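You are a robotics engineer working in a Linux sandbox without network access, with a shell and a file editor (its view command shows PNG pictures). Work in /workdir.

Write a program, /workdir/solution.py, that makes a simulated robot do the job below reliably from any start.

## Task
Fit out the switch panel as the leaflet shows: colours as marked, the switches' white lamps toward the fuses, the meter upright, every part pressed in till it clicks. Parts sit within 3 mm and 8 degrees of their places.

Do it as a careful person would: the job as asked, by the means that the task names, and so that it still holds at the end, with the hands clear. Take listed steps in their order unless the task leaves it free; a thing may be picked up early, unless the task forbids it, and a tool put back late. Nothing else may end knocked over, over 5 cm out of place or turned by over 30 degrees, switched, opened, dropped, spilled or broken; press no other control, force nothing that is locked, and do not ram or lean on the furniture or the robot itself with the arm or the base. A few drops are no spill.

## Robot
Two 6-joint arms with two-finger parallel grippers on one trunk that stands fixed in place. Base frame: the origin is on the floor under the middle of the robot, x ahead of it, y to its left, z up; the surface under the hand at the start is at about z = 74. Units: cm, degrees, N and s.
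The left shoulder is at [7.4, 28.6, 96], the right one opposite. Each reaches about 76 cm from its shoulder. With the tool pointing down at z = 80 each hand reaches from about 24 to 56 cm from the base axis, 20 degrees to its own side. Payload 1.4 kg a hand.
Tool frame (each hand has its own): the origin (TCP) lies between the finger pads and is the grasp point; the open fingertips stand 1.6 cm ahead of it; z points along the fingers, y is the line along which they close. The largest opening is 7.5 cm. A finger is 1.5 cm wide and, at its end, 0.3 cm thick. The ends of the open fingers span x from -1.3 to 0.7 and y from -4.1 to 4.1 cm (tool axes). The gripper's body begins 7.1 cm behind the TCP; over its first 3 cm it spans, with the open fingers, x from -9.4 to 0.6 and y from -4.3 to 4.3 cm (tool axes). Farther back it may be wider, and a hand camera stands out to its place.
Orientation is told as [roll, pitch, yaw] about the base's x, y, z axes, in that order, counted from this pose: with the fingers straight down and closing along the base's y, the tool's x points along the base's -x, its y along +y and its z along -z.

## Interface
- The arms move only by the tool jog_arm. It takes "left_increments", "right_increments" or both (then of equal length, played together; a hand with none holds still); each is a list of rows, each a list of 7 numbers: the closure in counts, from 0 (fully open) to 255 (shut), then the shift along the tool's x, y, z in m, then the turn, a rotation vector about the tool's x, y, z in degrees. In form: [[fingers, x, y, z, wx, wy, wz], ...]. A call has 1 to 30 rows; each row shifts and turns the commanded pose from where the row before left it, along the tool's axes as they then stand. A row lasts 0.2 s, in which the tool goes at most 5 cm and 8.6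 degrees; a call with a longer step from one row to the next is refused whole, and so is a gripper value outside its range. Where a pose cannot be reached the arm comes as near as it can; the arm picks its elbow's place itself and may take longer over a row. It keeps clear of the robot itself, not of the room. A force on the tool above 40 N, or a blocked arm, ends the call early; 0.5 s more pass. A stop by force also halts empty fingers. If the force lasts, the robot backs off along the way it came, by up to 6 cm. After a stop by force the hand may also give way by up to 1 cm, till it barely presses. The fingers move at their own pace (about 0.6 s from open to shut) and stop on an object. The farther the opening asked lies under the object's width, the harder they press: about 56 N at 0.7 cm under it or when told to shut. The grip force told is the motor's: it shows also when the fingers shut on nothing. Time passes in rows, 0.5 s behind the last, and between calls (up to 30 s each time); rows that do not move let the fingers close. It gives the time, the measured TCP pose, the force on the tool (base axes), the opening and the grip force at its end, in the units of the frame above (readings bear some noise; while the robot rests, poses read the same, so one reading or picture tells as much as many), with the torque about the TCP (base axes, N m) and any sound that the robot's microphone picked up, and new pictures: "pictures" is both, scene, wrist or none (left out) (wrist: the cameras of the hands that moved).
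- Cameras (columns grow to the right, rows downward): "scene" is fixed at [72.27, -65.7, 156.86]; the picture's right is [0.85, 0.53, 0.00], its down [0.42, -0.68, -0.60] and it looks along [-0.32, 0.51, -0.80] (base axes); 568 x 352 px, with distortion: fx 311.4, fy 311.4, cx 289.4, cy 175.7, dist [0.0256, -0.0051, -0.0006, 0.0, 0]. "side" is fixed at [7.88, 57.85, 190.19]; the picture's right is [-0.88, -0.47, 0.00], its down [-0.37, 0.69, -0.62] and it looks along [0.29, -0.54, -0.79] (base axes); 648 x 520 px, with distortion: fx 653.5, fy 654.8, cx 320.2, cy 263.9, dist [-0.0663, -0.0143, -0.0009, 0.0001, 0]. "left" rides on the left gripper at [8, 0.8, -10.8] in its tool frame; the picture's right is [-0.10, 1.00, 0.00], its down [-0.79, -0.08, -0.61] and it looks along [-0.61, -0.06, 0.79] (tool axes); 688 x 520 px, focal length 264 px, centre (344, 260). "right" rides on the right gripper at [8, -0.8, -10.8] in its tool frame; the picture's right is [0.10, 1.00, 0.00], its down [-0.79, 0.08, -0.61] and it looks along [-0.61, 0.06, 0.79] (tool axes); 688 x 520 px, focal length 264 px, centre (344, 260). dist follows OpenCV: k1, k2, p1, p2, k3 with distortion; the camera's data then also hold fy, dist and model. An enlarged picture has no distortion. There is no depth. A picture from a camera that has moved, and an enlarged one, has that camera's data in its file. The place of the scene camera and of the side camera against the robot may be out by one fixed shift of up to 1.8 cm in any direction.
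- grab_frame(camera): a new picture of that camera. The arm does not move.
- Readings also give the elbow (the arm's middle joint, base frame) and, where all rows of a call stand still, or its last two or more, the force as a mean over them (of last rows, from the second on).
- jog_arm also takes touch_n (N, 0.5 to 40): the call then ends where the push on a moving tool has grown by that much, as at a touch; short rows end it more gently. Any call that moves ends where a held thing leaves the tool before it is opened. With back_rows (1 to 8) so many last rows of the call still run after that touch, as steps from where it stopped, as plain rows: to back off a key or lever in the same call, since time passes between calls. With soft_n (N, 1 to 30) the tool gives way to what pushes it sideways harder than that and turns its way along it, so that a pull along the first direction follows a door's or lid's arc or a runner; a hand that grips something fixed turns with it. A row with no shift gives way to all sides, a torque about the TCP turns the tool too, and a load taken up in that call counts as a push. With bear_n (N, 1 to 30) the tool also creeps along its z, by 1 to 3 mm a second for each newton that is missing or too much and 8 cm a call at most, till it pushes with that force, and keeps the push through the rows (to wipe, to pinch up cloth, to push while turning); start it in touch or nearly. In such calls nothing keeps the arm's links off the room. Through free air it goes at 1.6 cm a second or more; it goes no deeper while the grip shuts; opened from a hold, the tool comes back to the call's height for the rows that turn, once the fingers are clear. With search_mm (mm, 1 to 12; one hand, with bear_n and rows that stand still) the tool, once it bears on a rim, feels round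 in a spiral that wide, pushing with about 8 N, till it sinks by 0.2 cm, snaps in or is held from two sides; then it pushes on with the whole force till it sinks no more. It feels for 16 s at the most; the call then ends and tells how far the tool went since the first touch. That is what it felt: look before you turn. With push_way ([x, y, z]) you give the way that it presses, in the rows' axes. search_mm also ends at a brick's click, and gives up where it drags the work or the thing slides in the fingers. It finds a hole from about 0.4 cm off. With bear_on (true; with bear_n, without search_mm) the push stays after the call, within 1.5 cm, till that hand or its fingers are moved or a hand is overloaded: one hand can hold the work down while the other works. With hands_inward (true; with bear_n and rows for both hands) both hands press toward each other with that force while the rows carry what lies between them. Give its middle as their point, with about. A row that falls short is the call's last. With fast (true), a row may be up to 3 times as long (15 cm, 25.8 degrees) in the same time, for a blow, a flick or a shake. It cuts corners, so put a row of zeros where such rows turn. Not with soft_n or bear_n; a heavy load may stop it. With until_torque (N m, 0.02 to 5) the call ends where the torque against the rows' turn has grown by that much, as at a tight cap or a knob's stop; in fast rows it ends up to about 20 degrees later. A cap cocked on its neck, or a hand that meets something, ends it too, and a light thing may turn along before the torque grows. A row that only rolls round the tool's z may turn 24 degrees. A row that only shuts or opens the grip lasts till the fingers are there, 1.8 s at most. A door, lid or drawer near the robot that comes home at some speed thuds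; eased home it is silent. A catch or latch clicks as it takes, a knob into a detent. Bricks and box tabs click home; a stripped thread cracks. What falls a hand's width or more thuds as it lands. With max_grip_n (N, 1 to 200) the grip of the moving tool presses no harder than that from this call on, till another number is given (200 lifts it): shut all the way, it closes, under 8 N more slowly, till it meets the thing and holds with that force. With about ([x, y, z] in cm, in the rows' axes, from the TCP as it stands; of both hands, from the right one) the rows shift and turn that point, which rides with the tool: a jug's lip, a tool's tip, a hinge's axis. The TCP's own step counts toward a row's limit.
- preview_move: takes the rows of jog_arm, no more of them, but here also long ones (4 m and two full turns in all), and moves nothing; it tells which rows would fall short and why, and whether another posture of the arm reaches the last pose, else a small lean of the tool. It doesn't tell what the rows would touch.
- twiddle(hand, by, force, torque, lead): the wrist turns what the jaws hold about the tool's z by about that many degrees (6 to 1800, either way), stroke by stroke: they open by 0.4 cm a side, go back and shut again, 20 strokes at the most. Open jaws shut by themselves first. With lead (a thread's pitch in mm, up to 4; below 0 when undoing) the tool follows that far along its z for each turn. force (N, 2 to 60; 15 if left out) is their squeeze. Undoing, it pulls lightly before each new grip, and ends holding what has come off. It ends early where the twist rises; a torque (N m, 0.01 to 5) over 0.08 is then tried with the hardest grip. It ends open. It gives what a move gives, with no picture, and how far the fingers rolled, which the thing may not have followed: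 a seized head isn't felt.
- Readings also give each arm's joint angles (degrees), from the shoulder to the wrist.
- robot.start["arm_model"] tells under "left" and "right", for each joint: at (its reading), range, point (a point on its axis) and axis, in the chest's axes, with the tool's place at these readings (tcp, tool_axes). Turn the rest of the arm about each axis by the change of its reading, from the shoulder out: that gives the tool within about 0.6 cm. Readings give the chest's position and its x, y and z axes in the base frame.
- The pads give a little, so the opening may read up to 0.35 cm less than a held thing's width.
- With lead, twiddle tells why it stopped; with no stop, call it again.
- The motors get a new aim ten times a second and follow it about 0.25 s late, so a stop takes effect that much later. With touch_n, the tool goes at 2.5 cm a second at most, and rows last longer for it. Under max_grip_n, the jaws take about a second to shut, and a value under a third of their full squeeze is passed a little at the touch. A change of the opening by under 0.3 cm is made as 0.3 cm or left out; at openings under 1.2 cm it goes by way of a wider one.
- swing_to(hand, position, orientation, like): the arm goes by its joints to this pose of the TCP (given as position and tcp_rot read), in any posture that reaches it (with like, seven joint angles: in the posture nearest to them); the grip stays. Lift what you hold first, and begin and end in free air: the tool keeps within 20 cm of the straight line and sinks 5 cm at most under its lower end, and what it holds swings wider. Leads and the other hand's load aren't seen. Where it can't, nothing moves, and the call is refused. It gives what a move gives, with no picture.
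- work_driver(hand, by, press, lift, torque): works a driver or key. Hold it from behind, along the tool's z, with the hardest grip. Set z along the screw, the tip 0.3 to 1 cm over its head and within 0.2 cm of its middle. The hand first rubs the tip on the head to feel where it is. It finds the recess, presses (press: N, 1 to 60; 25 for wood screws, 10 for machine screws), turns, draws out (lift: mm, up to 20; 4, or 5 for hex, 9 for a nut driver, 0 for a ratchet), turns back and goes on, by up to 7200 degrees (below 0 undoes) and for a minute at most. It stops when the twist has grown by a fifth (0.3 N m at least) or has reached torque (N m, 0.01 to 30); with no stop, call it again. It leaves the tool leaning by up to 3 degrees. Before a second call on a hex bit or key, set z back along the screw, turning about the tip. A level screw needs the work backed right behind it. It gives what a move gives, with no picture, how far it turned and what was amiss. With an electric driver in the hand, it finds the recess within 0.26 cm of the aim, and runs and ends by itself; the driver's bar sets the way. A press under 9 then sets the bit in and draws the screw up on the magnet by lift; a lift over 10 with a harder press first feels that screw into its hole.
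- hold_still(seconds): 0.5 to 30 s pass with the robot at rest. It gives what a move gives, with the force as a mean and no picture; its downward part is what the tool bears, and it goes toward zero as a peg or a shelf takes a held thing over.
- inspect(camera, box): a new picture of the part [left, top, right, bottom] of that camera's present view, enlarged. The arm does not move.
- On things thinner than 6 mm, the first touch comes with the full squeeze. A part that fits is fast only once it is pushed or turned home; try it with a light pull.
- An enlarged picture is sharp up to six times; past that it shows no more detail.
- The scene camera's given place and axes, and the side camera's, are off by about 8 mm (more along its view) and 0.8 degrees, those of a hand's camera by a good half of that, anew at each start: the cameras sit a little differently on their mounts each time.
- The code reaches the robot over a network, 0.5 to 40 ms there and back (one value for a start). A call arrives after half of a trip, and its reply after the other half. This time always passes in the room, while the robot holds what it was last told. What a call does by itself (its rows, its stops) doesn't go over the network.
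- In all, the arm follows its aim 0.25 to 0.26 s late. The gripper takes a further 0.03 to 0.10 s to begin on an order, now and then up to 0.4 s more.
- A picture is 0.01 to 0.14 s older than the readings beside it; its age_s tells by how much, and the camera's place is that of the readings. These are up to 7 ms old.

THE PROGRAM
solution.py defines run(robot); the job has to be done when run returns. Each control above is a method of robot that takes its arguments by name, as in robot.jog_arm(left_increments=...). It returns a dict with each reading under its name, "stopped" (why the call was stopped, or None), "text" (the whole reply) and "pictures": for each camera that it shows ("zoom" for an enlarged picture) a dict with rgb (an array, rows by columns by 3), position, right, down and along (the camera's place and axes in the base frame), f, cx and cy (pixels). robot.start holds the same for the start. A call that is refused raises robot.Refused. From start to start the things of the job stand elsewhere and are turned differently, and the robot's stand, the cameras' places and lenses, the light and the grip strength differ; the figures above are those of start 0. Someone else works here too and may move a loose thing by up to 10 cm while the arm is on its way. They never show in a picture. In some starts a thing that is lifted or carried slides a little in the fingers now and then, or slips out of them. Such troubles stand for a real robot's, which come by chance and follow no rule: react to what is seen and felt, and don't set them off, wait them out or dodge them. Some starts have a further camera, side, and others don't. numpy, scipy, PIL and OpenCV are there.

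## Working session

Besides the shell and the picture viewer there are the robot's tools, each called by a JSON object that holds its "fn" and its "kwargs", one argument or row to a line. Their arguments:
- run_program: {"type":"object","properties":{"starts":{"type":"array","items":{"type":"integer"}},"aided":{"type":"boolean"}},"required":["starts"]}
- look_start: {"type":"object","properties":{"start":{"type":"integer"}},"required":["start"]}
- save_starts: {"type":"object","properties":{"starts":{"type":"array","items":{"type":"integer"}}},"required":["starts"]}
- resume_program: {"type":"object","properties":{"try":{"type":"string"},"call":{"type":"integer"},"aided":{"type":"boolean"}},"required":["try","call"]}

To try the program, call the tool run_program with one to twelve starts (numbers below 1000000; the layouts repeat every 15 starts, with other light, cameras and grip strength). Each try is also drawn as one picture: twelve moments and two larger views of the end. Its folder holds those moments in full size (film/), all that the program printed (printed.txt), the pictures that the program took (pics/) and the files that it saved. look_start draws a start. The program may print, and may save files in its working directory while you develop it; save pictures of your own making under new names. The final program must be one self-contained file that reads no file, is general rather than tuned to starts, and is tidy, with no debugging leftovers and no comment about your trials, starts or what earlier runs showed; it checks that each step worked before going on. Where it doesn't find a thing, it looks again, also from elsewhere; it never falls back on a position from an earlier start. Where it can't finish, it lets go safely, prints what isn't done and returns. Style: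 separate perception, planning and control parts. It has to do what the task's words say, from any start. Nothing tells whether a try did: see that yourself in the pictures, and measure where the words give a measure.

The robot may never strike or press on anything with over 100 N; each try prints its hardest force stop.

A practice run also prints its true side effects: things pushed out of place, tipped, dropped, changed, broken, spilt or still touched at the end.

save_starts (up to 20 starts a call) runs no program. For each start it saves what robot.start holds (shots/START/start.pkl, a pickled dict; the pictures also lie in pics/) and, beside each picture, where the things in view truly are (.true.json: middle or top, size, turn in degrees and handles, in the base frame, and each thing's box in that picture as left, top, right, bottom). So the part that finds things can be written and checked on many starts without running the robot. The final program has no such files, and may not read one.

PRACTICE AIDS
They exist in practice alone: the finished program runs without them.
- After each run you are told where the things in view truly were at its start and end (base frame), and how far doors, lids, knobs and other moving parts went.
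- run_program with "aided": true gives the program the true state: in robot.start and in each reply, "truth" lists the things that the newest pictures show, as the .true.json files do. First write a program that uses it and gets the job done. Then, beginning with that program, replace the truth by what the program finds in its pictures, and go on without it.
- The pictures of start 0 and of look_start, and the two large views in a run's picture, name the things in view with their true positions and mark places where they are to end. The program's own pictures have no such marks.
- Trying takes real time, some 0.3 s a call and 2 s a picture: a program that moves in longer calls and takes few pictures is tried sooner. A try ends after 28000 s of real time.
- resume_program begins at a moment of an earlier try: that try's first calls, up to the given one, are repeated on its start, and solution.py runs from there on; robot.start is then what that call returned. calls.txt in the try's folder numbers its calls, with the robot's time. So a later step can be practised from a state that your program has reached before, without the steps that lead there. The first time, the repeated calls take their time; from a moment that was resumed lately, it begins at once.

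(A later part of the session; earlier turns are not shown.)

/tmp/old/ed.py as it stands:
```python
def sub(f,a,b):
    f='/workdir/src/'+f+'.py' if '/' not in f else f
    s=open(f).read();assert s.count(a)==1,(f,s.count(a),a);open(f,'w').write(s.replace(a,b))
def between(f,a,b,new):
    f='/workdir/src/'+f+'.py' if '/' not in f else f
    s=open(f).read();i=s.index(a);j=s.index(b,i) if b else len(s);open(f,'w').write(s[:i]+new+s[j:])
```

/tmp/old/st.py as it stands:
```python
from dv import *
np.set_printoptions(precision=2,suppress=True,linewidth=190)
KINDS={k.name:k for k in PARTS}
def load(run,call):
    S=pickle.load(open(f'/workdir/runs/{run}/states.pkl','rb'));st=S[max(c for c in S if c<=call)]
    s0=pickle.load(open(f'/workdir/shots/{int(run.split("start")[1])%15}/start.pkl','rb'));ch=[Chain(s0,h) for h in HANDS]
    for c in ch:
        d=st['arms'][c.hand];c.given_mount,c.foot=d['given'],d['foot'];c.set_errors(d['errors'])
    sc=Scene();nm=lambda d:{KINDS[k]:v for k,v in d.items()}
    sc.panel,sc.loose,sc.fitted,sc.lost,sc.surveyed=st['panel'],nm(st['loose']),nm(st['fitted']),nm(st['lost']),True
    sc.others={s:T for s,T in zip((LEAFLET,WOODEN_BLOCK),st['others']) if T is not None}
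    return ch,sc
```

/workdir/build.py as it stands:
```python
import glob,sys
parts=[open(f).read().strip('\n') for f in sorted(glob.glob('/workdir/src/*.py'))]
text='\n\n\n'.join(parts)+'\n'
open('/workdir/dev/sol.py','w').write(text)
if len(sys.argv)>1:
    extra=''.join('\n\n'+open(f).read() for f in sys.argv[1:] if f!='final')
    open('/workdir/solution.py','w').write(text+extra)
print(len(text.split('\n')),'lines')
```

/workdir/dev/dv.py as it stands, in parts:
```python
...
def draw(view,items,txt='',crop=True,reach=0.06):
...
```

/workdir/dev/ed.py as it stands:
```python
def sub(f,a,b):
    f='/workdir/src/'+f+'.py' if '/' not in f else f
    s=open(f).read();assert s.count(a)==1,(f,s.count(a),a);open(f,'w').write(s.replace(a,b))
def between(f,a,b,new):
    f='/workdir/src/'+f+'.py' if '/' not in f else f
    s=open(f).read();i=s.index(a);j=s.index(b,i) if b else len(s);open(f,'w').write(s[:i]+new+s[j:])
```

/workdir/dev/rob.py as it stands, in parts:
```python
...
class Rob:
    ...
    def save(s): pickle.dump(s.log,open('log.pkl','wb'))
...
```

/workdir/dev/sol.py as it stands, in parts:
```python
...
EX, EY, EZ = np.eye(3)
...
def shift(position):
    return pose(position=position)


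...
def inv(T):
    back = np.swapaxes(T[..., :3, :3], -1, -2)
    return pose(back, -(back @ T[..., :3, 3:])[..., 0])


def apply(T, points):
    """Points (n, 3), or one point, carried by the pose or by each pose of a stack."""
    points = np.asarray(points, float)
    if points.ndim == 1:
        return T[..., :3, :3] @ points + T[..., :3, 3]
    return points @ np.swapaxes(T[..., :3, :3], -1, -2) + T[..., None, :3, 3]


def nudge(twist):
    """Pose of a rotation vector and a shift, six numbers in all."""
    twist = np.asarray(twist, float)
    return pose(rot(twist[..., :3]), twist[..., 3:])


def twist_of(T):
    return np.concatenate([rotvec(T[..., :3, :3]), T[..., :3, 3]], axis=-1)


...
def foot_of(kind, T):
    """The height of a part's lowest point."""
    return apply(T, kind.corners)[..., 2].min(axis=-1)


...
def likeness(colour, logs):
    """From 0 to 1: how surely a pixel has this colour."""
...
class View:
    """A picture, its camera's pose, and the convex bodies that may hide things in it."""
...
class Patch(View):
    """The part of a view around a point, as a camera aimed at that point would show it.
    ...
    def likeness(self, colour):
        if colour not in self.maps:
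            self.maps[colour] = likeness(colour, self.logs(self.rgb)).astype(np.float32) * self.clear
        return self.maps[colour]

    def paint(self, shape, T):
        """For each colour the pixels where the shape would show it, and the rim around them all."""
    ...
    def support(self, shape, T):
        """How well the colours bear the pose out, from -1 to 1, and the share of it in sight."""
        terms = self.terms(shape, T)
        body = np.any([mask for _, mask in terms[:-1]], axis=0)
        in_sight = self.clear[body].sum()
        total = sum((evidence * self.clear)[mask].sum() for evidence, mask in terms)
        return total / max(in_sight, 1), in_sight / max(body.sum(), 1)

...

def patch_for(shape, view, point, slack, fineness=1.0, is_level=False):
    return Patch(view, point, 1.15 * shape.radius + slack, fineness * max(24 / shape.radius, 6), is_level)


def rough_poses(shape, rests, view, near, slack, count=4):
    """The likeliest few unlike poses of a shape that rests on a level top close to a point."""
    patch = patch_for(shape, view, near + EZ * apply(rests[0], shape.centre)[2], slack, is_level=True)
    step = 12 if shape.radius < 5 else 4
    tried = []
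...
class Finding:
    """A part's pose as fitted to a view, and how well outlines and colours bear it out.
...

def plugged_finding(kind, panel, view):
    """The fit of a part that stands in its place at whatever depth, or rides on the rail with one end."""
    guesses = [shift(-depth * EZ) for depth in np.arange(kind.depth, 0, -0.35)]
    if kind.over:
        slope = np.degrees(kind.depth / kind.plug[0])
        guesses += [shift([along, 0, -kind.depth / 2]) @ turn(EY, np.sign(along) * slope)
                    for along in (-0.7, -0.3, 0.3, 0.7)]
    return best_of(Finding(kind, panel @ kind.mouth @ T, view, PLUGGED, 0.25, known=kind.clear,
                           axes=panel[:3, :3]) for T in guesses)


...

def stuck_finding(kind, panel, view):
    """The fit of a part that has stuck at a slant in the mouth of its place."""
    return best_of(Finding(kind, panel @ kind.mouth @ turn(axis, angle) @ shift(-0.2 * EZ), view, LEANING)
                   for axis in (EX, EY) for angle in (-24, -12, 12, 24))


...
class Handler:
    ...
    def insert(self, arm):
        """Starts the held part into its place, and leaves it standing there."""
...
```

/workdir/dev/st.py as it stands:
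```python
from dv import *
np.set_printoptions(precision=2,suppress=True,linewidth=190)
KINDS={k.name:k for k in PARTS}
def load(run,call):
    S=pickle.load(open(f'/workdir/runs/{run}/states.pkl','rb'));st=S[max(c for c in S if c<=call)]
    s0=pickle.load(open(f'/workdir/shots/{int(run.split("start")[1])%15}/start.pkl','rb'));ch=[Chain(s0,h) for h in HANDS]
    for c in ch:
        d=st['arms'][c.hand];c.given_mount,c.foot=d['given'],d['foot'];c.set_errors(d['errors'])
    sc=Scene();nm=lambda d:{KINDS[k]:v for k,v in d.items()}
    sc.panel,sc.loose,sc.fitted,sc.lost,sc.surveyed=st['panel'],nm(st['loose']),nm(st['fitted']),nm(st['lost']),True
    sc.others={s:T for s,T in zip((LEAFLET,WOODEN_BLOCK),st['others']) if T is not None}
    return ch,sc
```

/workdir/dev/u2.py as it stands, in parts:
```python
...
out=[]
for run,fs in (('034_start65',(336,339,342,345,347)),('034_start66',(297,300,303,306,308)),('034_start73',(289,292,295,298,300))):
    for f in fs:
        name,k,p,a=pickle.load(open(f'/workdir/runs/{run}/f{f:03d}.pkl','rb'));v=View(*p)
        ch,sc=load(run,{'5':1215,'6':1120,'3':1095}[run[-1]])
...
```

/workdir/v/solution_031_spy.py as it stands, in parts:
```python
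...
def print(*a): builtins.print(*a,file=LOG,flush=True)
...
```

View /workdir/v/a.png

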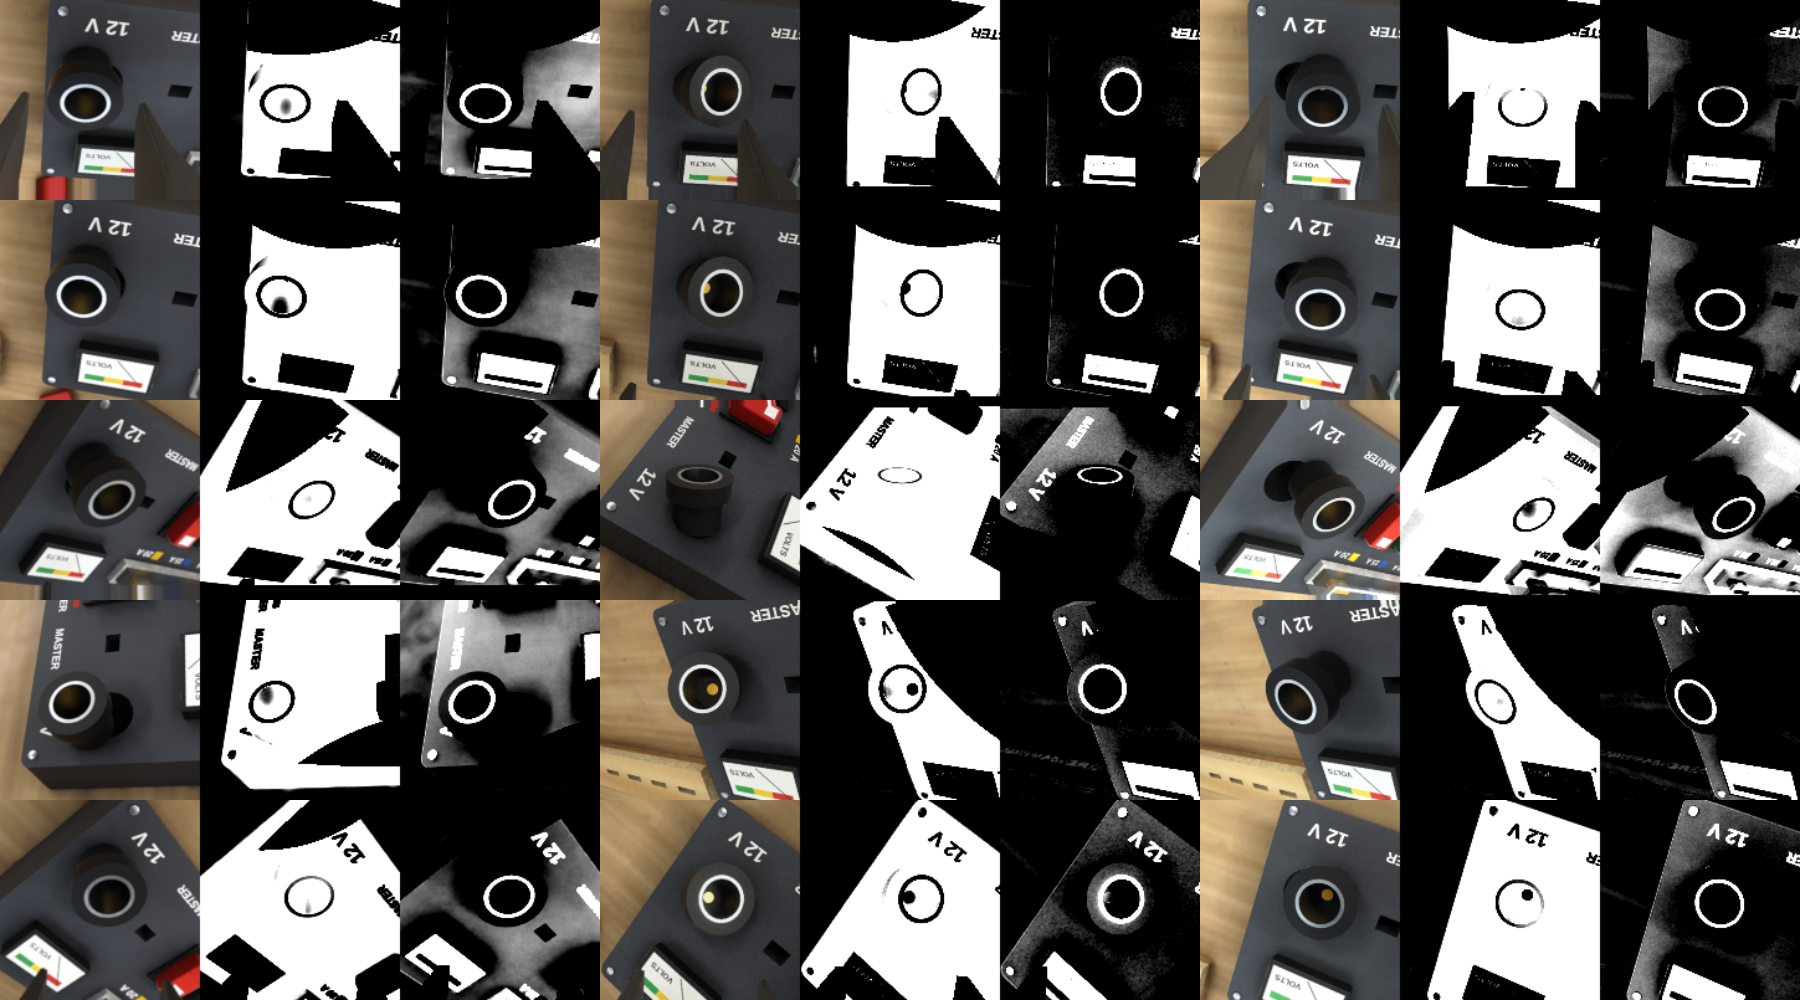

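```bash
cd /workdir; cat runs/03[14]_start*/log.txt | grep "plugg" | grep -v UNSURE | awk '{k=$3" "$4; sub(/yellow|blue|red|green|orange/,"",k); print k, substr($6,3)}' | sort | awk '{n=NF; k=$1 (n>2?$2:""); a[k]=a[k]" "$n} END{for(k in a) print k":"a[k]}' | cut -c1-900; for s in 64 67 68 71; do grep -h "\(stuck\|recog\).*\(volt\|outlet\)" runs/034_start$s/log.txt | tail -n +3 | cut -c1-120 | sed "s/^/$s/"; done
```

```text
switch: 0.69 0.70 0.71 0.71 0.72 0.72 0.73 0.73 0.74 0.74 0.74 0.74 0.74 0.74 0.75 0.75 0.75 0.75 0.76 0.76 0.76 0.76 0.77 0.77 0.77 0.77 0.77 0.77 0.77 0.77 0.78 0.78 0.78 0.78 0.78 0.79 0.79 0.79 0.79 0.81 0.81 0.81 0.81 0.81 0.81 0.82 0.82 0.82 0.82 0.83 0.84 0.84 0.85 0.85 0.86 0.86 0.87 0.87 0.88 0.88 0.89 0.89 0.90 0.90 0.91 0.91 0.92 0.92 0.92 0.93 0.93 0.93 0.93 0.94 0.94 0.94 0.94 0.94 0.94 0.95 0.95 0.96 0.96 0.97 0.97 0.97 0.97 0.97 0.97 0.97 0.98 0.98 0.98 0.98 0.98 0.98 0.98 0.98 1.00
fusecover: 0.85 0.88 0.88 0.91 0.93 0.94 0.95 0.96 0.97 0.97 0.97 0.97 0.97 0.98 0.98 0.98 0.98 0.98 0.99 0.99 0.99 0.99 0.99 0.99 0.99 0.99 0.99 0.99 0.99 1.00 1.00 1.00 1.00 1.00 1.00 1.00
poweroutlet: 0.88 0.89 0.90 0.90 0.91 0.91 0.91 0.92 0.93 0.93 0.93 0.93 0.93 0.93 0.93 0.93 0.93 0.94 0.95 0.96 0.98
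fuse: 0.71 0.74 0.79 0.86 0.87 0.89 0.89 0.89 0.90 0.92 0.94 0.94 0.94 0.95 0.96 0.96 0.96 0.96 0.96 0.97 0.98 0.98 0.98 0.98 0.98 0.98 0.98 0.98 0.99 0.99 1.00 1.00 1.00 1.00 1.00 1.00 1.00 1.00 1.00 1.00 1.00 1.00 1.00 1.00 1.00 1.00 1.00 1.00 1.00 1.00 1.00 1.00 1.00 1.00 1.00 1.00 1.00 1.00 1.00 1.00 1.00 1.00 1.00 1.00 1.00 1.00 1.00 1.00 1.00 1.00 1.00 1.00 1.00 1.00 1.00 1.00 1.00 1.00 1.00 1.00 1.00 1.00 1.00 1.00 1.00 1.00 1.00 1.00 1.00 1.00 1.00 1.00 1.00 1.00 1.00 1.00 1.00 1.00 1.00 1.00 1.00 1.00 1.00 1.00 1.00 1.00 1.00 1.00 1.00 1.00 1.00 1.00 1.00 1.00 1.00
voltmeter: 0.75 0.88 0.88 0.89 0.89 0.89 0.89 0.92 0.96 0.98 0.99 0.99 0.99 0.99 0.99 0.99 0.99 1.00 1.00 1.00 1.00 1.00 1.00 1.00
masterkey: 0.70 0.90 0.90 0.92 0.92 0.94 0.95 0.95 0.95 0.95 0.97 0.97 0.97 0.97 0.97 0.97 0.97 0.97 0.98 0.98 1.00 1.00 1.00 1.00 1.00
64   f13 recognise none ['volt meter'] [78.56 19.23 74.6 ]
64   f15 recog volt meter su0.61 sh0.99 in1.0 [ 0.    0.01  1.   66.52 -1.95 73.92] 
64   f16 recog power outlet su0.78 sh0.96 in1.0 [-0.  -0.   1.  42.1 -3.  74. ] 
64   f449 stuck volt meter su0.52 sh0.40 in0.9 [22.07  2.45 -3.7   0.27  0.05  1.93] UNSURE
64   f455 stuck volt meter su0.83 sh0.52 in0.6 [-39.58  -0.07  -0.36   0.16  -0.41   1.13] UNSURE
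64   f458 stuck volt meter su0.80 sh0.55 in0.9 [-41.82   0.55   1.21   0.11  -0.89   1.68] UNSURE
64   f461 stuck volt meter su0.15 sh0.21 in1.0 [-36.14  -1.11  -0.52   1.04  -0.18   2.72] UNSURE
64   f464 stuck volt meter su0.58 sh0.54 in0.8 [-41.88  -0.46  -1.06  -0.2   -0.9    1.7 ] UNSURE
64   f466 recognise none ['volt meter'] [54.93 -2.81 78.24]
64   f467 recognise none ['volt meter'] [ 20.38 -12.34  74.6 ]
64   f468 recognise none ['volt meter'] [20.27 -3.02 74.6 ]
64   f469 recognise none ['volt meter'] [40.82  3.08 74.6 ]
64   f470 recognise none ['volt meter'] [27.88 33.57 74.6 ]
64   f471 recognise none ['volt meter'] [20.44 37.44 74.6 ]
64   f472 recognise none ['volt meter'] [43.78 16.54 74.6 ]
64   f473 recognise none ['volt meter'] [28.61 16.24 74.6 ]
64   f474 recognise none ['volt meter'] [47.06  4.77 74.6 ]
64   f475 recognise none ['volt meter'] [46.74 13.8  74.6 ]
64   f476 recognise none ['volt meter'] [46.92  9.26 74.6 ]
64   f477 recognise none ['volt meter'] [20.18  7.57 74.6 ]
64   f478 recognise none ['volt meter'] [46.6  18.32 74.6 ]
64   f479 recognise none ['volt meter'] [34.63 12.11 74.6 ]
64   f480 recognise none ['volt meter'] [ 20.35 -30.07  74.6 ]
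64   f481 recognise none ['volt meter'] [78.4  -8.67 74.6 ]
64   f482 recognise none ['volt meter'] [46.26  6.43 74.6 ]
64   f483 recognise none ['volt meter'] [29.04  1.13 74.6 ]
64   f484 recognise none ['volt meter'] [ 28.44 -33.71  74.6 ]
64   f485 recognise none ['volt meter'] [ 20.38 -30.87  74.6 ]
64   f486 recognise none ['volt meter'] [78.71 -6.84 74.6 ]
64   f487 recognise none ['volt meter'] [40.81  3.15 74.6 ]
64   f488 recognise none ['volt meter'] [27.9  33.62 74.6 ]
64   f489 recognise none ['volt meter'] [20.36 37.43 74.6 ]
64   f490 recognise none ['volt meter'] [43.76 16.54 74.6 ]
64   f491 recognise none ['volt meter'] [44.03 11.53 74.6 ]
64   f492 recognise none ['volt meter'] [27.17 21.55 74.6 ]
64   f493 recognise none ['volt meter'] [20.2  35.35 74.6 ]
64   f494 recognise none ['volt meter'] [ 31.02 -33.07  74.6 ]
64   f495 recognise none ['volt meter'] [ 28.57 -38.69  74.6 ]
64   f496 recognise none ['volt meter'] [ 25.14 -62.46  74.6 ]
64   f497 recognise none ['volt meter'] [ 20.18 -17.38  74.6 ]
64   f498 recognise none ['volt meter'] [20.26 -6.19 74.6 ]
64   f499 recognise none ['volt meter'] [40.67  2.85 74.6 ]
64   f500 recognise none ['volt meter'] [27.94 33.65 74.6 ]
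64   f501 recognise none ['volt meter'] [20.4  37.55 74.6 ]
64   f502 recognise none ['volt meter'] [44.03 11.47 74.6 ]
64   f503 recognise none ['volt meter'] [ 20.12 -67.09  74.6 ]
64   f505 recognise none ['volt meter'] [54.93 -2.81 78.24]
64   f506 recognise none ['volt meter'] [ 20.37 -12.38  74.6 ]
64   f507 recognise none ['volt meter'] [20.26 -2.99 74.6 ]
64   f508 recognise none ['volt meter'] [40.76  3.1  74.6 ]
64   f509 recognise none ['volt meter'] [27.91 33.63 74.6 ]
64   f510 recognise none ['volt meter'] [20.4  37.37 74.6 ]
64   f511 recognise none ['volt meter'] [43.73 16.54 74.6 ]
64   f512 recognise none ['volt meter'] [44.01 11.55 74.6 ]
64   f513 recognise none ['volt meter'] [ 63.85 -17.59  74.6 ]
64   f514 recognise none ['volt meter'] [28.58 15.94 74.6 ]
64   f515 recognise none ['volt meter'] [47.05  4.8  74.6 ]
64   f516 recognise none ['volt meter'] [46.9   9.28 74.6 ]
64   f517 recognise none ['volt meter'] [46.73 13.84 74.6 ]
64   f518 recognise none ['volt meter'] [46.58 18.37 74.6 ]
64   f519 recognise none ['volt meter'] [20.18  7.32 74.6 ]
64   f520 recognise none ['volt meter'] [34.32 12.14 74.6 ]
64   f521 recognise none ['volt meter'] [ 20.36 -30.03  74.6 ]
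64   f522 recognise none ['volt meter'] [79.36 -9.4  74.6 ]
64   f523 recognise none ['volt meter'] [46.34  6.32 74.6 ]
64   f524 recognise none ['volt meter'] [28.72 -0.6  74.6 ]
64   f525 recognise none ['volt meter'] [29.25  3.83 74.6 ]
64   f526 recognise none ['volt meter'] [ 28.43 -33.87  74.6 ]
64   f527 recognise none ['volt meter'] [ 20.37 -30.89  74.6 ]
64   f528 recognise none ['volt meter'] [78.48 -6.81 74.6 ]
64   f529 recognise none ['volt meter'] [40.65  2.96 74.6 ]
64   f530 recognise none ['volt meter'] [27.89 33.62 74.6 ]
64   f531 recognise none ['volt meter'] [20.4  37.33 74.6 ]
64   f532 recognise none ['volt meter'] [43.75 16.49 74.6 ]
64   f533 recognise none ['volt meter'] [27.46 21.36 74.6 ]
64   f534 recognise none ['volt meter'] [20.22 35.2  74.6 ]
64   f535 recognise none ['volt meter'] [ 30.66 -32.75  74.6 ]
64   f536 recognise none ['volt meter'] [ 28.65 -38.91  74.6 ]
64   f537 recognise none ['volt meter'] [ 25.05 -62.56  74.6 ]
64   f538 recognise none ['volt meter'] [ 20.18 -17.41  74.6 ]
64   f539 recognise none ['volt meter'] [20.24 -6.03 74.6 ]
64   f540 recognise none ['volt meter'] [ 23.64 -43.52  74.6 ]
64   f541 recognise none ['volt meter'] [ 27.63 -33.54  74.6 ]
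64   f542 recognise none ['volt meter'] [40.76  3.11 74.6 ]
64   f543 recognise none ['volt meter'] [28.02 33.71 74.6 ]
64   f544 recognise none ['volt meter'] [20.41 37.41 74.6 ]
64   f545 recognise none ['volt meter'] [44.   11.53 74.6 ]
64   f546 recognise none ['volt meter'] [ 20.11 -66.99  74.6 ]
64   f548 recognise none ['volt meter'] [54.93 -2.81 78.24]
64   f549 recognise none ['volt meter'] [ 20.36 -12.55  74.6 ]
64   f550 recognise none ['volt meter'] [20.26 -3.04 74.6 ]
64   f551 recognise none ['volt meter'] [40.79  3.1  74.6 ]
64   f552 recognise none ['volt meter'] [28.   33.68 74.6 ]
64   f553 recognise none ['volt meter'] [20.41 37.33 74.6 ]
64   f554 recognise none ['volt meter'] [43.72 16.54 74.6 ]
64   f555 recognise none ['volt meter'] [28.52 15.95 74.6 ]
64   f556 recognise none ['volt meter'] [60.7  -0.18 74.6 ]
64   f557 recognise none ['volt meter'] [ 63.95 -18.21  74.6 ]
64   f558 recognise none ['volt meter'] [47.08  4.84 74.6 ]
64   f559 recognise none ['volt meter'] [20.2   7.32 74.6 ]
64   f560 recognise none ['volt meter'] [46.75 13.85 74.6 ]
64   f561 recognise none ['volt meter'] [46.93  9.33 74.6 ]
64   f562 recognise none ['volt meter'] [46.61 18.41 74.6 ]
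64   f563 recognise none ['volt meter'] [33.94 12.23 74.6 ]
64   f564 recognise none ['volt meter'] [ 20.37 -29.75  74.6 ]
64   f565 recognise none ['volt meter'] [79.25 -9.62 74.6 ]
64   f566 recognise none ['volt meter'] [46.37  6.18 74.6 ]
64   f567 recognise none ['volt meter'] [29.07  3.9  74.6 ]
64   f568 recognise none ['volt meter'] [28.62 -0.49 74.6 ]
64   f569 recognise none ['volt meter'] [ 20.34 -21.59  74.6 ]
64   f570 recognise none ['volt meter'] [ 28.52 -33.7   74.6 ]
64   f571 recognise none ['volt meter'] [ 20.38 -31.13  74.6 ]
64   f572 recognise none ['volt meter'] [77.7  -5.87 74.6 ]
64   f573 recognise none ['volt meter'] [40.85  3.08 74.6 ]
64   f574 recognise none ['volt meter'] [28.02 33.67 74.6 ]
64   f575 recognise none ['volt meter'] [20.43 37.42 74.6 ]
64   f576 recognise none ['volt meter'] [43.7  16.66 74.6 ]
64   f577 recognise none ['volt meter'] [27.24 21.29 74.6 ]
64   f578 recognise none ['volt meter'] [20.22 35.01 74.6 ]
64   f579 recognise none ['volt meter'] [ 31.08 -33.1   74.6 ]
64   f580 recognise none ['volt meter'] [ 28.49 -38.58  74.6 ]
64   f581 recognise none ['volt meter'] [ 25.06 -62.56  74.6 ]
64   f582 recognise none ['volt meter'] [ 20.15 -17.48  74.6 ]
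64   f583 recognise none ['volt meter'] [20.23 -6.17 74.6 ]
64   f584 recognise none ['volt meter'] [ 23.68 -43.46  74.6 ]
64   f585 recognise none ['volt meter'] [40.8   3.08 74.6 ]
64   f586 recognise none ['volt meter'] [28.15 33.79 74.6 ]
64   f587 recognise none ['volt meter'] [20.49 37.64 74.6 ]
67   f14 recog power outlet su0.82 sh0.93 in1.0 [ -0.     0.     1.    32.1  -37.37  73.96] 
67   f238 stuck volt meter su0.68 sh0.87 in0.8 [-0.45  0.47  0.73  0.24  0.85  1.64] 
67   f241 stuck volt meter su0.60 sh0.70 in1.0 [-18.51  -2.41   0.08   0.88  -0.01   2.53] 
67   f244 stuck volt meter su0.60 sh0.46 in0.8 [-12.81   6.02   9.15  -0.14   0.74   1.1 ] UNSURE
67   f248 stuck volt meter su0.63 sh0.34 in0.8 [-13.48   4.91   7.27   0.42   0.49   1.3 ] UNSURE
68   f9 recognise none ['volt meter'] [61.35 -2.21 74.6 ]
68   f10 recognise none ['volt meter'] [62.4  -2.93 74.6 ]
68   f13 recognise none ['volt meter'] [ 23.38 -53.08  74.6 ]
68   f14 recognise none ['volt meter'] [ 57.16 -38.59  74.6 ]
68   f15 recognise none ['volt meter'] [71.39 47.83 74.6 ]
68   f16 recog volt meter su0.74 sh1.00 in1.0 [ 0.01 -0.    1.   62.67 -3.31 73.93] 
68   f295 stuck volt meter su0.62 sh0.60 in1.0 [-18.89   1.02   0.17  -0.88  -0.02   2.53] UNSURE
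68   f298 stuck volt meter su0.47 sh0.35 in1.0 [-20.56  -2.24  -1.24  -0.51  -0.32   2.07] UNSURE
68   f301 stuck volt meter su0.59 sh0.36 in1.0 [-22.41 -10.35  -9.38   0.12  -0.34   1.68] UNSURE
68   f304 stuck volt meter su0.38 sh0.50 in1.0 [-19.21  -0.06  -0.31   0.87  -0.02   2.42] UNSURE
68   f306 recognise none ['volt meter'] [ 52.06 -23.81  78.6 ]
68   f307 recognise none ['volt meter'] [ 52.2  -21.18  74.6 ]
68   f308 recognise none ['volt meter'] [ 56.88 -37.06  74.6 ]
68   f309 recognise none ['volt meter'] [41.41 -5.12 74.6 ]
68   f310 recognise none ['volt meter'] [ 54.91 -23.67  74.6 ]
68   f311 recognise none ['volt meter'] [25.74 -5.03 74.6 ]
68   f312 recognise none ['volt meter'] [42.88 -7.1  74.6 ]
68   f313 recognise none ['volt meter'] [ 42.88 -20.76  74.6 ]
68   f314 recognise none ['volt meter'] [ 42.87 -16.01  74.6 ]
68   f315 recognise none ['volt meter'] [ 42.88 -11.46  74.6 ]
68   f316 recognise none ['volt meter'] [ 55.83 -20.23  74.6 ]
68   f317 recognise none ['volt meter'] [ 56.9  -47.87  74.6 ]
68   f318 recognise none ['volt meter'] [26.45 -4.47 74.6 ]
68   f319 recognise none ['volt meter'] [43.54 -4.83 74.6 ]
68   f320 recognise none ['volt meter'] [40.61 -2.54 74.6 ]
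68   f321 recognise none ['volt meter'] [41.14 -7.04 74.6 ]
68   f322 recognise none ['volt meter'] [ 35.79 -16.51  74.6 ]
68   f323 recognise none ['volt meter'] [ 51.28 -19.04  74.6 ]
68   f324 recognise none ['volt meter'] [ 72.18 -28.23  74.6 ]
68   f325 recognise none ['volt meter'] [ 56.09 -47.96  74.6 ]
68   f326 recognise none ['volt meter'] [ 41.13 -18.5   74.6 ]
68   f327 recognise none ['volt meter'] [ 57.77 -19.5   74.6 ]
68   f328 recognise none ['volt meter'] [ 21.5  -52.09  74.6 ]
68   f329 recognise none ['volt meter'] [71.06 -0.67 74.6 ]
68   f330 recognise none ['volt meter'] [43.79 -9.44 74.6 ]
68   f331 recognise none ['volt meter'] [ 43.81 -18.36  74.6 ]
68   f332 recognise none ['volt meter'] [ 43.82 -13.89  74.6 ]
68   f333 recognise none ['volt meter'] [43.76 -5.06 74.6 ]
68   f334 recognise none ['volt meter'] [72.72 47.37 74.6 ]
68   f335 recognise none ['volt meter'] [71.14 -0.5  74.6 ]
68   f336 recognise none ['volt meter'] [52.28 45.35 74.6 ]
68   f337 recognise none ['volt meter'] [75.15  1.28 74.6 ]
68   f338 recognise none ['volt meter'] [ 38.95 -54.73  74.6 ]
68   f339 recognise none ['volt meter'] [ 35.4  -60.91  74.6 ]
68   f340 recognise none ['volt meter'] [ 56.23 -46.19  74.6 ]
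68   f341 recognise none ['volt meter'] [ 45.05 -22.93  74.6 ]
68   f342 recognise none ['volt meter'] [ 52.15 -22.14  74.6 ]
68   f343 recognise none ['volt meter'] [ 72.31 -32.85  74.6 ]
68   f344 recognise none ['volt meter'] [ 56.94 -40.18  74.6 ]
68   f345 recognise none ['volt meter'] [ 41.54 -20.02  74.6 ]
68   f346 recognise none ['volt meter'] [45.32 45.81 74.6 ]
68   f347 recognise none ['volt meter'] [ 51.52 -26.6   74.6 ]
68   f348 recognise none ['volt meter'] [ 56.81 -37.69  74.6 ]
68   f350 recognise none ['volt meter'] [ 52.06 -23.81  78.6 ]
68   f351 recognise none ['volt meter'] [ 52.18 -21.29  74.6 ]
68   f352 recognise none ['volt meter'] [ 56.73 -37.26  74.6 ]
68   f353 recognise none ['volt meter'] [41.35 -4.98 74.6 ]
68   f354 recognise none ['volt meter'] [ 34.46 -18.85  74.6 ]
68   f355 recognise none ['volt meter'] [ 54.95 -23.66  74.6 ]
68   f356 recognise none ['volt meter'] [25.36 -4.82 74.6 ]
68   f357 recognise none ['volt meter'] [42.9  -7.08 74.6 ]
68   f358 recognise none ['volt meter'] [ 42.91 -20.67  74.6 ]
68   f359 recognise none ['volt meter'] [ 42.89 -15.96  74.6 ]
68   f360 recognise none ['volt meter'] [ 42.9  -11.48  74.6 ]
68   f361 recog volt meter su0.59 sh0.85 in1.0 [-0.42 -0.08 -0.91 42.94 -6.5  81.49] 
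68   f367 recognise none ['volt meter'] [43.06 -6.45 74.6 ]
68   f368 recog volt meter su0.65 sh0.71 in0.8 [-0.   -0.02 -1.   44.25 -3.42 80.61] 
68   f374 recognise none ['volt meter'] [44.25 -3.45 79.22]
68   f375 recognise none ['volt meter'] [ 42.75 -15.66  74.6 ]
68   f376 recognise none ['volt meter'] [ 57.18 -28.76  74.6 ]
68   f377 recognise none ['volt meter'] [ 43.99 -23.26  74.6 ]
68   f378 recognise none ['volt meter'] [43.85 -5.01 74.6 ]
68   f379 recognise none ['volt meter'] [43.85 -9.49 74.6 ]
68   f380 recognise none ['volt meter'] [ 43.88 -14.01  74.6 ]
68   f381 recognise none ['volt meter'] [ 43.98 -28.61  74.6 ]
68   f382 recognise none ['volt meter'] [72.45 -1.35 74.6 ]
68   f383 recognise none ['volt meter'] [ 47.19 -23.75  74.6 ]
68   f384 recognise none ['volt meter'] [ 52.2  -24.71  74.6 ]
68   f385 recognise none ['volt meter'] [ 56.09 -16.11  74.6 ]
68   f386 recog volt meter su0.51 sh0.76 in0.8 [-0.    0.05 -1.   43.28 -9.76 80.65] 
68   f392 recognise none ['volt meter'] [43.21 -9.76 79.26]
68   f395 recognise none ['volt meter'] [43.21 -9.76 79.26]
68   f396 recognise none ['volt meter'] [71.22 -0.89 74.6 ]
68   f397 recognise none ['volt meter'] [42.13 -8.68 74.6 ]
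68   f398 recognise none ['volt meter'] [ 52.18 -21.23  74.6 ]
68   f399 recognise none ['volt meter'] [ 56.82 -37.25  74.6 ]
68   f400 recognise none ['volt meter'] [41.29 -7.18 74.6 ]
68   f401 recognise none ['volt meter'] [40.69 -2.4  74.6 ]
68   f402 recognise none ['volt meter'] [ 56.   -16.22  74.6 ]
68   f403 recognise none ['volt meter'] [ 56.89 -46.52  74.6 ]
68   f404 recognise none ['volt meter'] [42.83 -4.14 74.6 ]
68   f405 recognise none ['volt meter'] [ 57.45 -35.24  74.6 ]
68   f406 recognise none ['volt meter'] [ 25.44 -28.29  74.6 ]
68   f407 recognise none ['volt meter'] [ 25.06 -22.06  74.6 ]
68   f408 recognise none ['volt meter'] [ 43.06 -17.15  74.6 ]
68   f409 recognise none ['volt meter'] [46.97 47.66 74.6 ]
68   f410 recognise none ['volt meter'] [58.77 45.87 74.6 ]
68   f411 recognise none ['volt meter'] [71.32 -6.46 74.6 ]
68   f412 recognise none ['volt meter'] [43.41 -5.38 74.6 ]
68   f413 recognise none ['volt meter'] [ 43.5  -10.16  74.6 ]
68   f414 recognise none ['volt meter'] [ 43.53 -14.63  74.6 ]
68   f415 recognise none ['volt meter'] [ 43.52 -23.88  74.6 ]
68   f416 recognise none ['volt meter'] [ 43.52 -19.13  74.6 ]
68   f417 recognise none ['volt meter'] [ 57.75 -19.65  74.6 ]
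68   f418 recognise none ['volt meter'] [ 57.62 -39.54  74.6 ]
68   f419 recognise none ['volt meter'] [ 21.52 -51.93  74.6 ]
68   f420 recognise none ['volt meter'] [71.35 -2.82 74.6 ]
68   f421 recognise none ['volt meter'] [ 47.11 -23.9   74.6 ]
68   f422 recognise none ['volt meter'] [ 52.13 -22.1   74.6 ]
68   f423 recognise none ['volt meter'] [ 56.58 -42.24  74.6 ]
68   f424 recognise none ['volt meter'] [ 72.31 -33.    74.6 ]
68   f425 recognise none ['volt meter'] [ 41.52 -20.01  74.6 ]
68   f426 recognise none ['volt meter'] [ 38.79 -54.74  74.6 ]
68   f427 recognise none ['volt meter'] [ 56.27 -45.62  74.6 ]
68   f428 recognise none ['volt meter'] [ 37.29 -60.13  74.6 ]
68   f429 recognise none ['volt meter'] [ 33.71 -61.86  74.6 ]
68   f430 recognise none ['volt meter'] [85.7 49.3 74.6]
68   f431 recognise none ['volt meter'] [73.68 -1.74 74.6 ]
68   f432 recognise none ['volt meter'] [73.17 -0.42 74.6 ]
68   f434 recognise none ['volt meter'] [43.21 -9.76 79.26]
68   f435 recognise none ['volt meter'] [ 61.29 -30.17  74.6 ]
68   f436 recognise none ['volt meter'] [70.97 -3.81 74.6 ]
68   f437 recognise none ['volt meter'] [ 45.53 -23.79  74.6 ]
68   f438 recognise none ['volt meter'] [ 42.69 -15.5   74.6 ]
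68   f439 recognise none ['volt meter'] [ 52.17 -21.11  74.6 ]
68   f440 recognise none ['volt meter'] [ 56.79 -37.05  74.6 ]
68   f441 recognise none ['volt meter'] [41.16 -7.16 74.6 ]
68   f442 recognise none ['volt meter'] [40.59 -2.59 74.6 ]
68   f443 recognise none ['volt meter'] [ 72.17 -30.91  74.6 ]
68   f444 recognise none ['volt meter'] [71.31 -7.89 74.6 ]
68   f445 recognise none ['volt meter'] [ 56.1  -26.12  74.6 ]
68   f446 recognise none ['volt meter'] [43.5  -8.94 74.6 ]
68   f447 recognise none ['volt meter'] [ 43.49 -17.81  74.6 ]
68   f448 recognise none ['volt meter'] [ 43.5  -22.59  74.6 ]
68   f449 recognise none ['volt meter'] [ 43.5  -13.32  74.6 ]
68   f450 recognise none ['volt meter'] [45.55 45.86 74.6 ]
68   f451 recognise none ['volt meter'] [81.97  3.48 74.6 ]
68   f452 recognise none ['volt meter'] [ 54.89 -22.33  74.6 ]
68   f453 recognise none ['volt meter'] [ 25.95 -33.02  74.6 ]
68   f454 recognise none ['volt meter'] [ 56.04 -16.24  74.6 ]
68   f455 recognise none ['volt meter'] [42.91 -4.39 74.6 ]
68   f456 recognise none ['volt meter'] [ 25.54 -28.4   74.6 ]
68   f457 recognise none ['volt meter'] [ 57.54 -35.71  74.6 ]
68   f458 recognise none ['volt meter'] [41.15 -7.   74.6 ]
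68   f459 recognise none ['volt meter'] [73.24 -0.22 74.6 ]
68   f460 recognise none ['volt meter'] [ 47.18 -23.74  74.6 ]
68   f461 recognise none ['volt meter'] [85.55  3.71 74.6 ]
68   f462 recognise none ['volt meter'] [ 23.85 -53.07  74.6 ]
68   f464 recognise none ['volt meter'] [43.21 -9.76 79.26]
68   f465 recognise none ['volt meter'] [71.23 -0.77 74.6 ]
68   f466 recognise none ['volt meter'] [42.17 -8.71 74.6 ]
68   f467 recognise none ['volt meter'] [42.15 -4.23 74.6 ]
68   f468 recognise none ['volt meter'] [ 52.16 -21.18  74.6 ]
68   f469 recognise none ['volt meter'] [ 56.85 -37.18  74.6 ]
68   f470 recognise none ['volt meter'] [41.49 -7.14 74.6 ]
68   f471 recognise none ['volt meter'] [ 56.09 -16.08  74.6 ]
68   f472 recognise none ['volt meter'] [42.9  -4.12 74.6 ]
68   f473 recognise none ['volt meter'] [ 25.47 -28.37  74.6 ]
68   f474 recognise none ['volt meter'] [ 57.52 -35.15  74.6 ]
68   f475 recognise none ['volt meter'] [47.32 47.72 74.6 ]
68   f476 recognise none ['volt meter'] [59.02 46.25 74.6 ]
68   f477 recognise none ['volt meter'] [71.37 -6.3  74.6 ]
68   f478 recognise none ['volt meter'] [43.57 -5.66 74.6 ]
68   f479 recognise none ['volt meter'] [ 43.65 -23.84  74.6 ]
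68   f480 recognise none ['volt meter'] [ 43.56 -10.08  74.6 ]
68   f481 recognise none ['volt meter'] [ 43.6  -18.99  74.6 ]
68   f482 recognise none ['volt meter'] [ 43.6  -14.56  74.6 ]
68   f483 recognise none ['volt meter'] [ 57.66 -19.53  74.6 ]
68   f484 recognise none ['volt meter'] [ 57.51 -40.22  74.6 ]
68   f485 recognise none ['volt meter'] [ 21.54 -51.84  74.6 ]
68   f486 recognise none ['volt meter'] [71.33 -2.78 74.6 ]
68   f487 recognise none ['volt meter'] [ 47.32 -23.9   74.6 ]
68   f488 recognise none ['volt meter'] [ 47.3  -29.37  74.6 ]
68   f489 recognise none ['volt meter'] [ 56.55 -42.22  74.6 ]
68   f490 recognise none ['volt meter'] [ 52.15 -22.21  74.6 ]
68   f491 recognise none ['volt meter'] [ 72.35 -33.11  74.6 ]
68   f492 recognise none ['volt meter'] [ 41.54 -20.11  74.6 ]
68   f493 recognise none ['volt meter'] [ 56.23 -45.86  74.6 ]
68   f494 recognise none ['volt meter'] [ 39.03 -54.85  74.6 ]
68   f495 recognise none ['volt meter'] [ 35.09 -60.37  74.6 ]
68   f496 recognise none ['volt meter'] [85.69 49.41 74.6 ]
68   f497 recognise none ['volt meter'] [76.    0.31 74.6 ]
68   f499 recognise none ['volt meter'] [43.21 -9.76 79.26]
68   f500 recog volt meter su0.63 sh0.71 in0.5 [  0.01   0.09   1.    58.51 -27.12  74.09] 
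68   f505 recog volt meter su0.75 sh0.99 in0.5 [  0.01  -0.01   1.    52.81 -23.3   77.84] 
71   f418 stuck power outlet su0.67 sh0.72 in1.0 [ 33.24   5.   -11.7   -0.06   0.21   1.82] 
71   f421 stuck power outlet su0.67 sh0.68 in1.0 [30.18 -0.25 10.14 -0.12 -0.01  1.79] UNSURE
71   f424 stuck power outlet su0.21 sh0.72 in0.9 [35.91 -2.54  9.37  0.15  0.37  1.78] 
71   f427 stuck power outlet su0.78 sh0.91 in0.9 [35.99 -2.75  8.21 -0.02  0.45  1.63] 
71   f430 recognise none ['power outlet'] [ 44.15 -20.97  78.69]
```

```bash
cd /workdir && python3 - <<'E'
import sys;sys.path.insert(0,'/workdir/dev')
from ed import *
sub('e_vision','''def patch_for(shape, view, point, slack, fineness=1.0, is_level=False):
    return Patch(view, point, 1.15 * shape.radius + slack, fineness * max(24 / shape.radius, 6), is_level)


def rough_poses(shape, rests, view, near, slack, count=4):
    """The likeliest few unlike poses of a shape that rests on a level top close to a point."""
    patch = patch_for(shape, view, near + EZ * apply(rests[0], shape.centre)[2], slack, is_level=True)
''','''class MarkPatch(Patch):
    """A patch in which a black shape on a black ground is told by the bright marks on its face alone."""

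    def terms(self, shape, T):
        masks, _ = self.paint(shape, T)
        body, bright = masks.pop("black"), self.likeness(shape.prisms[2].colour)
        return [(2 * self.likeness(name) - 1, mask) for name, mask in masks.items()] + [(-bright, body)]


def patch_for(shape, view, point, slack, fineness=1.0, is_level=False, style=Patch):
    return style(view, point, 1.15 * shape.radius + slack, fineness * max(24 / shape.radius, 6), is_level)


def rough_poses(shape, rests, view, near, slack, count=4, **options):
    """The likeliest few unlike poses of a shape that rests on a level top close to a point."""
    centre = near + EZ * apply(rests[0], shape.centre)[2]
    patch = patch_for(shape, view, centre, slack, is_level=True, **options)
''')
E
python3 build.py; cd dev; cat > u3.py <<'E'
from st import *
def dark_finding(kind, view, near, slack):
    tilts = [(0, 0)] + [(x * angle, y * angle) for angle in (15, 30, 48, 80) for x, y in ((1, 0), (-1, 0), (0, 1), (0, -1))]
    poses = [nudge([x, y, 0, 0, 0, 0]) @ shift(-kind.shape.centre) for x, y in tilts]
    rests = [shift((-foot_of(kind, T) - 0.5 * (0 < T[2, 2] < 0.99 and T[2,2]>.5)) * EZ) @ T for T in poses]
    guesses = rough_poses(kind.shape, rests, view, near, slack, count=8, style=MarkPatch, fineness=1.3)
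    fs=[Finding(kind, T, view, [8,8,8,.5,.5,.3], .25) for T in guesses]
    for f in fs:
        f.marks=patch_for(kind.shape, view, apply(f.pose, kind.shape.centre), 0.3, 2,style=MarkPatch).support(kind.shape,f.pose)[0]
    return max(fs,key=lambda f:f.share+f.marks)
out=[]
CASES=[('034_start65',1215,(336,339,342,345,347)),('034_start66',1120,(297,300,303,306,308)),('034_start73',1095,(289,292,295,298,300)),('034_start64',1713,(449,451,455,458,461,464,469,487)),('034_start68',1090,(295,298,301,304,306,361,368,386)),('034_start67',900,(241,244,248))]
for run,c,fs in CASES:
    ch,sc=load(run,c)
    for f in fs:
        try: name,k,p,a=pickle.load(open(f'/workdir/runs/{run}/f{f:03d}.pkl','rb'))
        except Exception: continue
        v=View(*p);k=KINDS[k if isinstance(k,str) else k[0]]
        panel=a[0] if name in('stuck_finding','plugged_finding') else sc.panel
        near=(panel@k.mouth)[:3,3]
        if run[-2:]=='64' and f>452: near=near+[-5,0,0]
        t=time.time();F=dark_finding(k,v,near,3)
        d=twist_of(inv(panel@k.mouth)@F.pose);ax=(inv(panel)@F.pose)[:3,2]
        print(run[-2:],f,f'su{F.support:.2f} sh{F.share:.2f} mk{F.marks:.2f} in{F.in_sight:.1f}',ax,apply(inv(panel@k.mouth)@F.pose,k.shape.centre),f'{time.time()-t:.1f}s',flush=True)
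        out.append(draw(v,[(k.shape,F.pose)],f'{run[-2:]} {f} {F.share:.2f} {F.marks:.2f}'))
save(out,9,210)
E
python3 u3.py
```

```text
2859 lines
65 336 su0.73 sh0.88 mk0.73 in1.0 [ 0.01 -0.01  1.  ] [ 0.74 -0.91  1.45] 2.1s
65 339 su0.71 sh0.85 mk0.76 in1.0 [0. 0. 1.] [ 0.75 -0.97  1.49] 2.0s
65 342 su0.82 sh0.84 mk0.78 in1.0 [-0.01 -0.    1.  ] [ 0.7  -0.93  1.44] 2.0s
65 345 su0.73 sh0.90 mk0.59 in1.0 [-0. -0.  1.] [ 0.7  -1.01  1.43] 1.9s
65 347 su0.79 sh0.89 mk0.82 in1.0 [-0.  0.  1.] [ 0.69 -0.95  1.45] 2.0s
66 297 su0.77 sh0.61 mk0.59 in1.0 [ 0.65 -0.45  0.61] [-1.83 -0.33  1.29] 2.0s
66 300 su0.73 sh0.71 mk0.61 in1.0 [-0.41 -0.42  0.81] [-0.31 -0.45  1.13] 1.9s
66 303 su0.80 sh0.18 mk-0.10 in1.0 [-0.91 -0.35  0.2 ] [1.81 0.45 1.71] 1.9s
66 306 su0.70 sh0.80 mk0.30 in1.0 [-0.4  -0.37  0.84] [-0.65 -0.53  1.18] 1.8s
66 308 su-1.01 sh0.00 mk-0.03 in1.0 [0.02 0.98 0.17] [ 4.26 -1.31  1.7 ] 1.8s
73 289 su0.76 sh0.90 mk0.60 in1.0 [-0.    0.01  1.  ] [-1.18 -0.6   1.43] 1.9s
73 292 su0.79 sh0.86 mk0.84 in1.0 [ 0. -0.  1.] [-1.18 -0.6   1.45] 2.0s
73 295 su0.04 sh0.64 mk-2.78 in0.7 [-0.84 -0.    0.55] [ 5.67 -2.15  1.49] 2.0s
73 298 su0.84 sh0.97 mk0.80 in1.0 [0. 0. 1.] [-1.07 -0.59  1.42] 2.1s
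73 300 su0.72 sh0.92 mk0.69 in1.0 [ 0.01 -0.01  1.  ] [-1.21 -0.63  1.47] 2.1s
64 449 su0.65 sh0.87 mk0.78 in0.8 [ 0.01 -0.    1.  ] [ 0.13 -1.09  1.23] 2.6s
64 451 su0.66 sh0.91 mk0.83 in1.0 [ 0.01 -0.    1.  ] [ 0.28 -0.96  1.19] 2.6s
64 455 su0.37 sh0.06 mk-1.00 in0.8 [-0.84 -0.49  0.23] [ 3.42 -6.53  1.48] 2.6s
64 458 su0.77 sh0.40 mk-0.01 in0.8 [-1.   0.   0.1] [ 3.54 -5.13  1.53] 2.5s
64 461 su0.77 sh0.03 mk0.00 in1.0 [-0.91 -0.37  0.17] [ 2.95 -0.55  1.5 ] 2.6s
64 464 su0.56 sh0.30 mk-0.20 in0.9 [-0.   -1.    0.09] [-0.42 -8.33  1.34] 2.6s
64 469 su0.00 sh0.00 mk0.00 in0.0 [ 0.06 -0.98  0.17] [-5.18 -0.83  1.42] 2.6s
64 487 su0.00 sh0.00 mk0.00 in0.0 [ 0.06 -0.98  0.17] [-5.22 -0.64  1.42] 2.7s
68 295 su0.65 sh0.91 mk0.76 in1.0 [-0.01  0.01  1.  ] [-0.46  0.9   1.18] 2.7s
68 298 su0.69 sh0.97 mk0.78 in1.0 [0.   0.01 1.  ] [-0.57  0.92  1.31] 2.6s
68 301 su0.66 sh0.96 mk0.74 in1.0 [-0.01  0.    1.  ] [-0.64  0.97  1.28] 2.6s
68 304 su0.62 sh0.80 mk0.76 in0.8 [0.01 0.01 1.  ] [-1.03  0.9   1.09] 2.5s
68 306 su0.64 sh1.00 mk0.76 in1.0 [-0.01  0.    1.  ] [-0.54  0.94  1.15] 2.5s
68 368 su0.00 sh0.00 mk0.00 in0.0 [ 0.98 -0.    0.17] [-4.55 -4.64  1.42] 2.4s
68 386 su0.00 sh0.00 mk0.00 in0.0 [-0.37  0.64  0.67] [-0.83  2.96  1.33] 2.5s
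67 241 su0.67 sh0.88 mk0.80 in0.9 [0.01 0.01 1.  ] [0.32 0.89 1.15] 2.6s
67 244 su0.69 sh0.99 mk0.75 in0.9 [-0.  0.  1.] [0.48 0.96 1.33] 2.6s
67 248 su0.71 sh1.00 mk0.75 in0.9 [ 0. -0.  1.] [0.55 0.95 1.35] 2.7s
```

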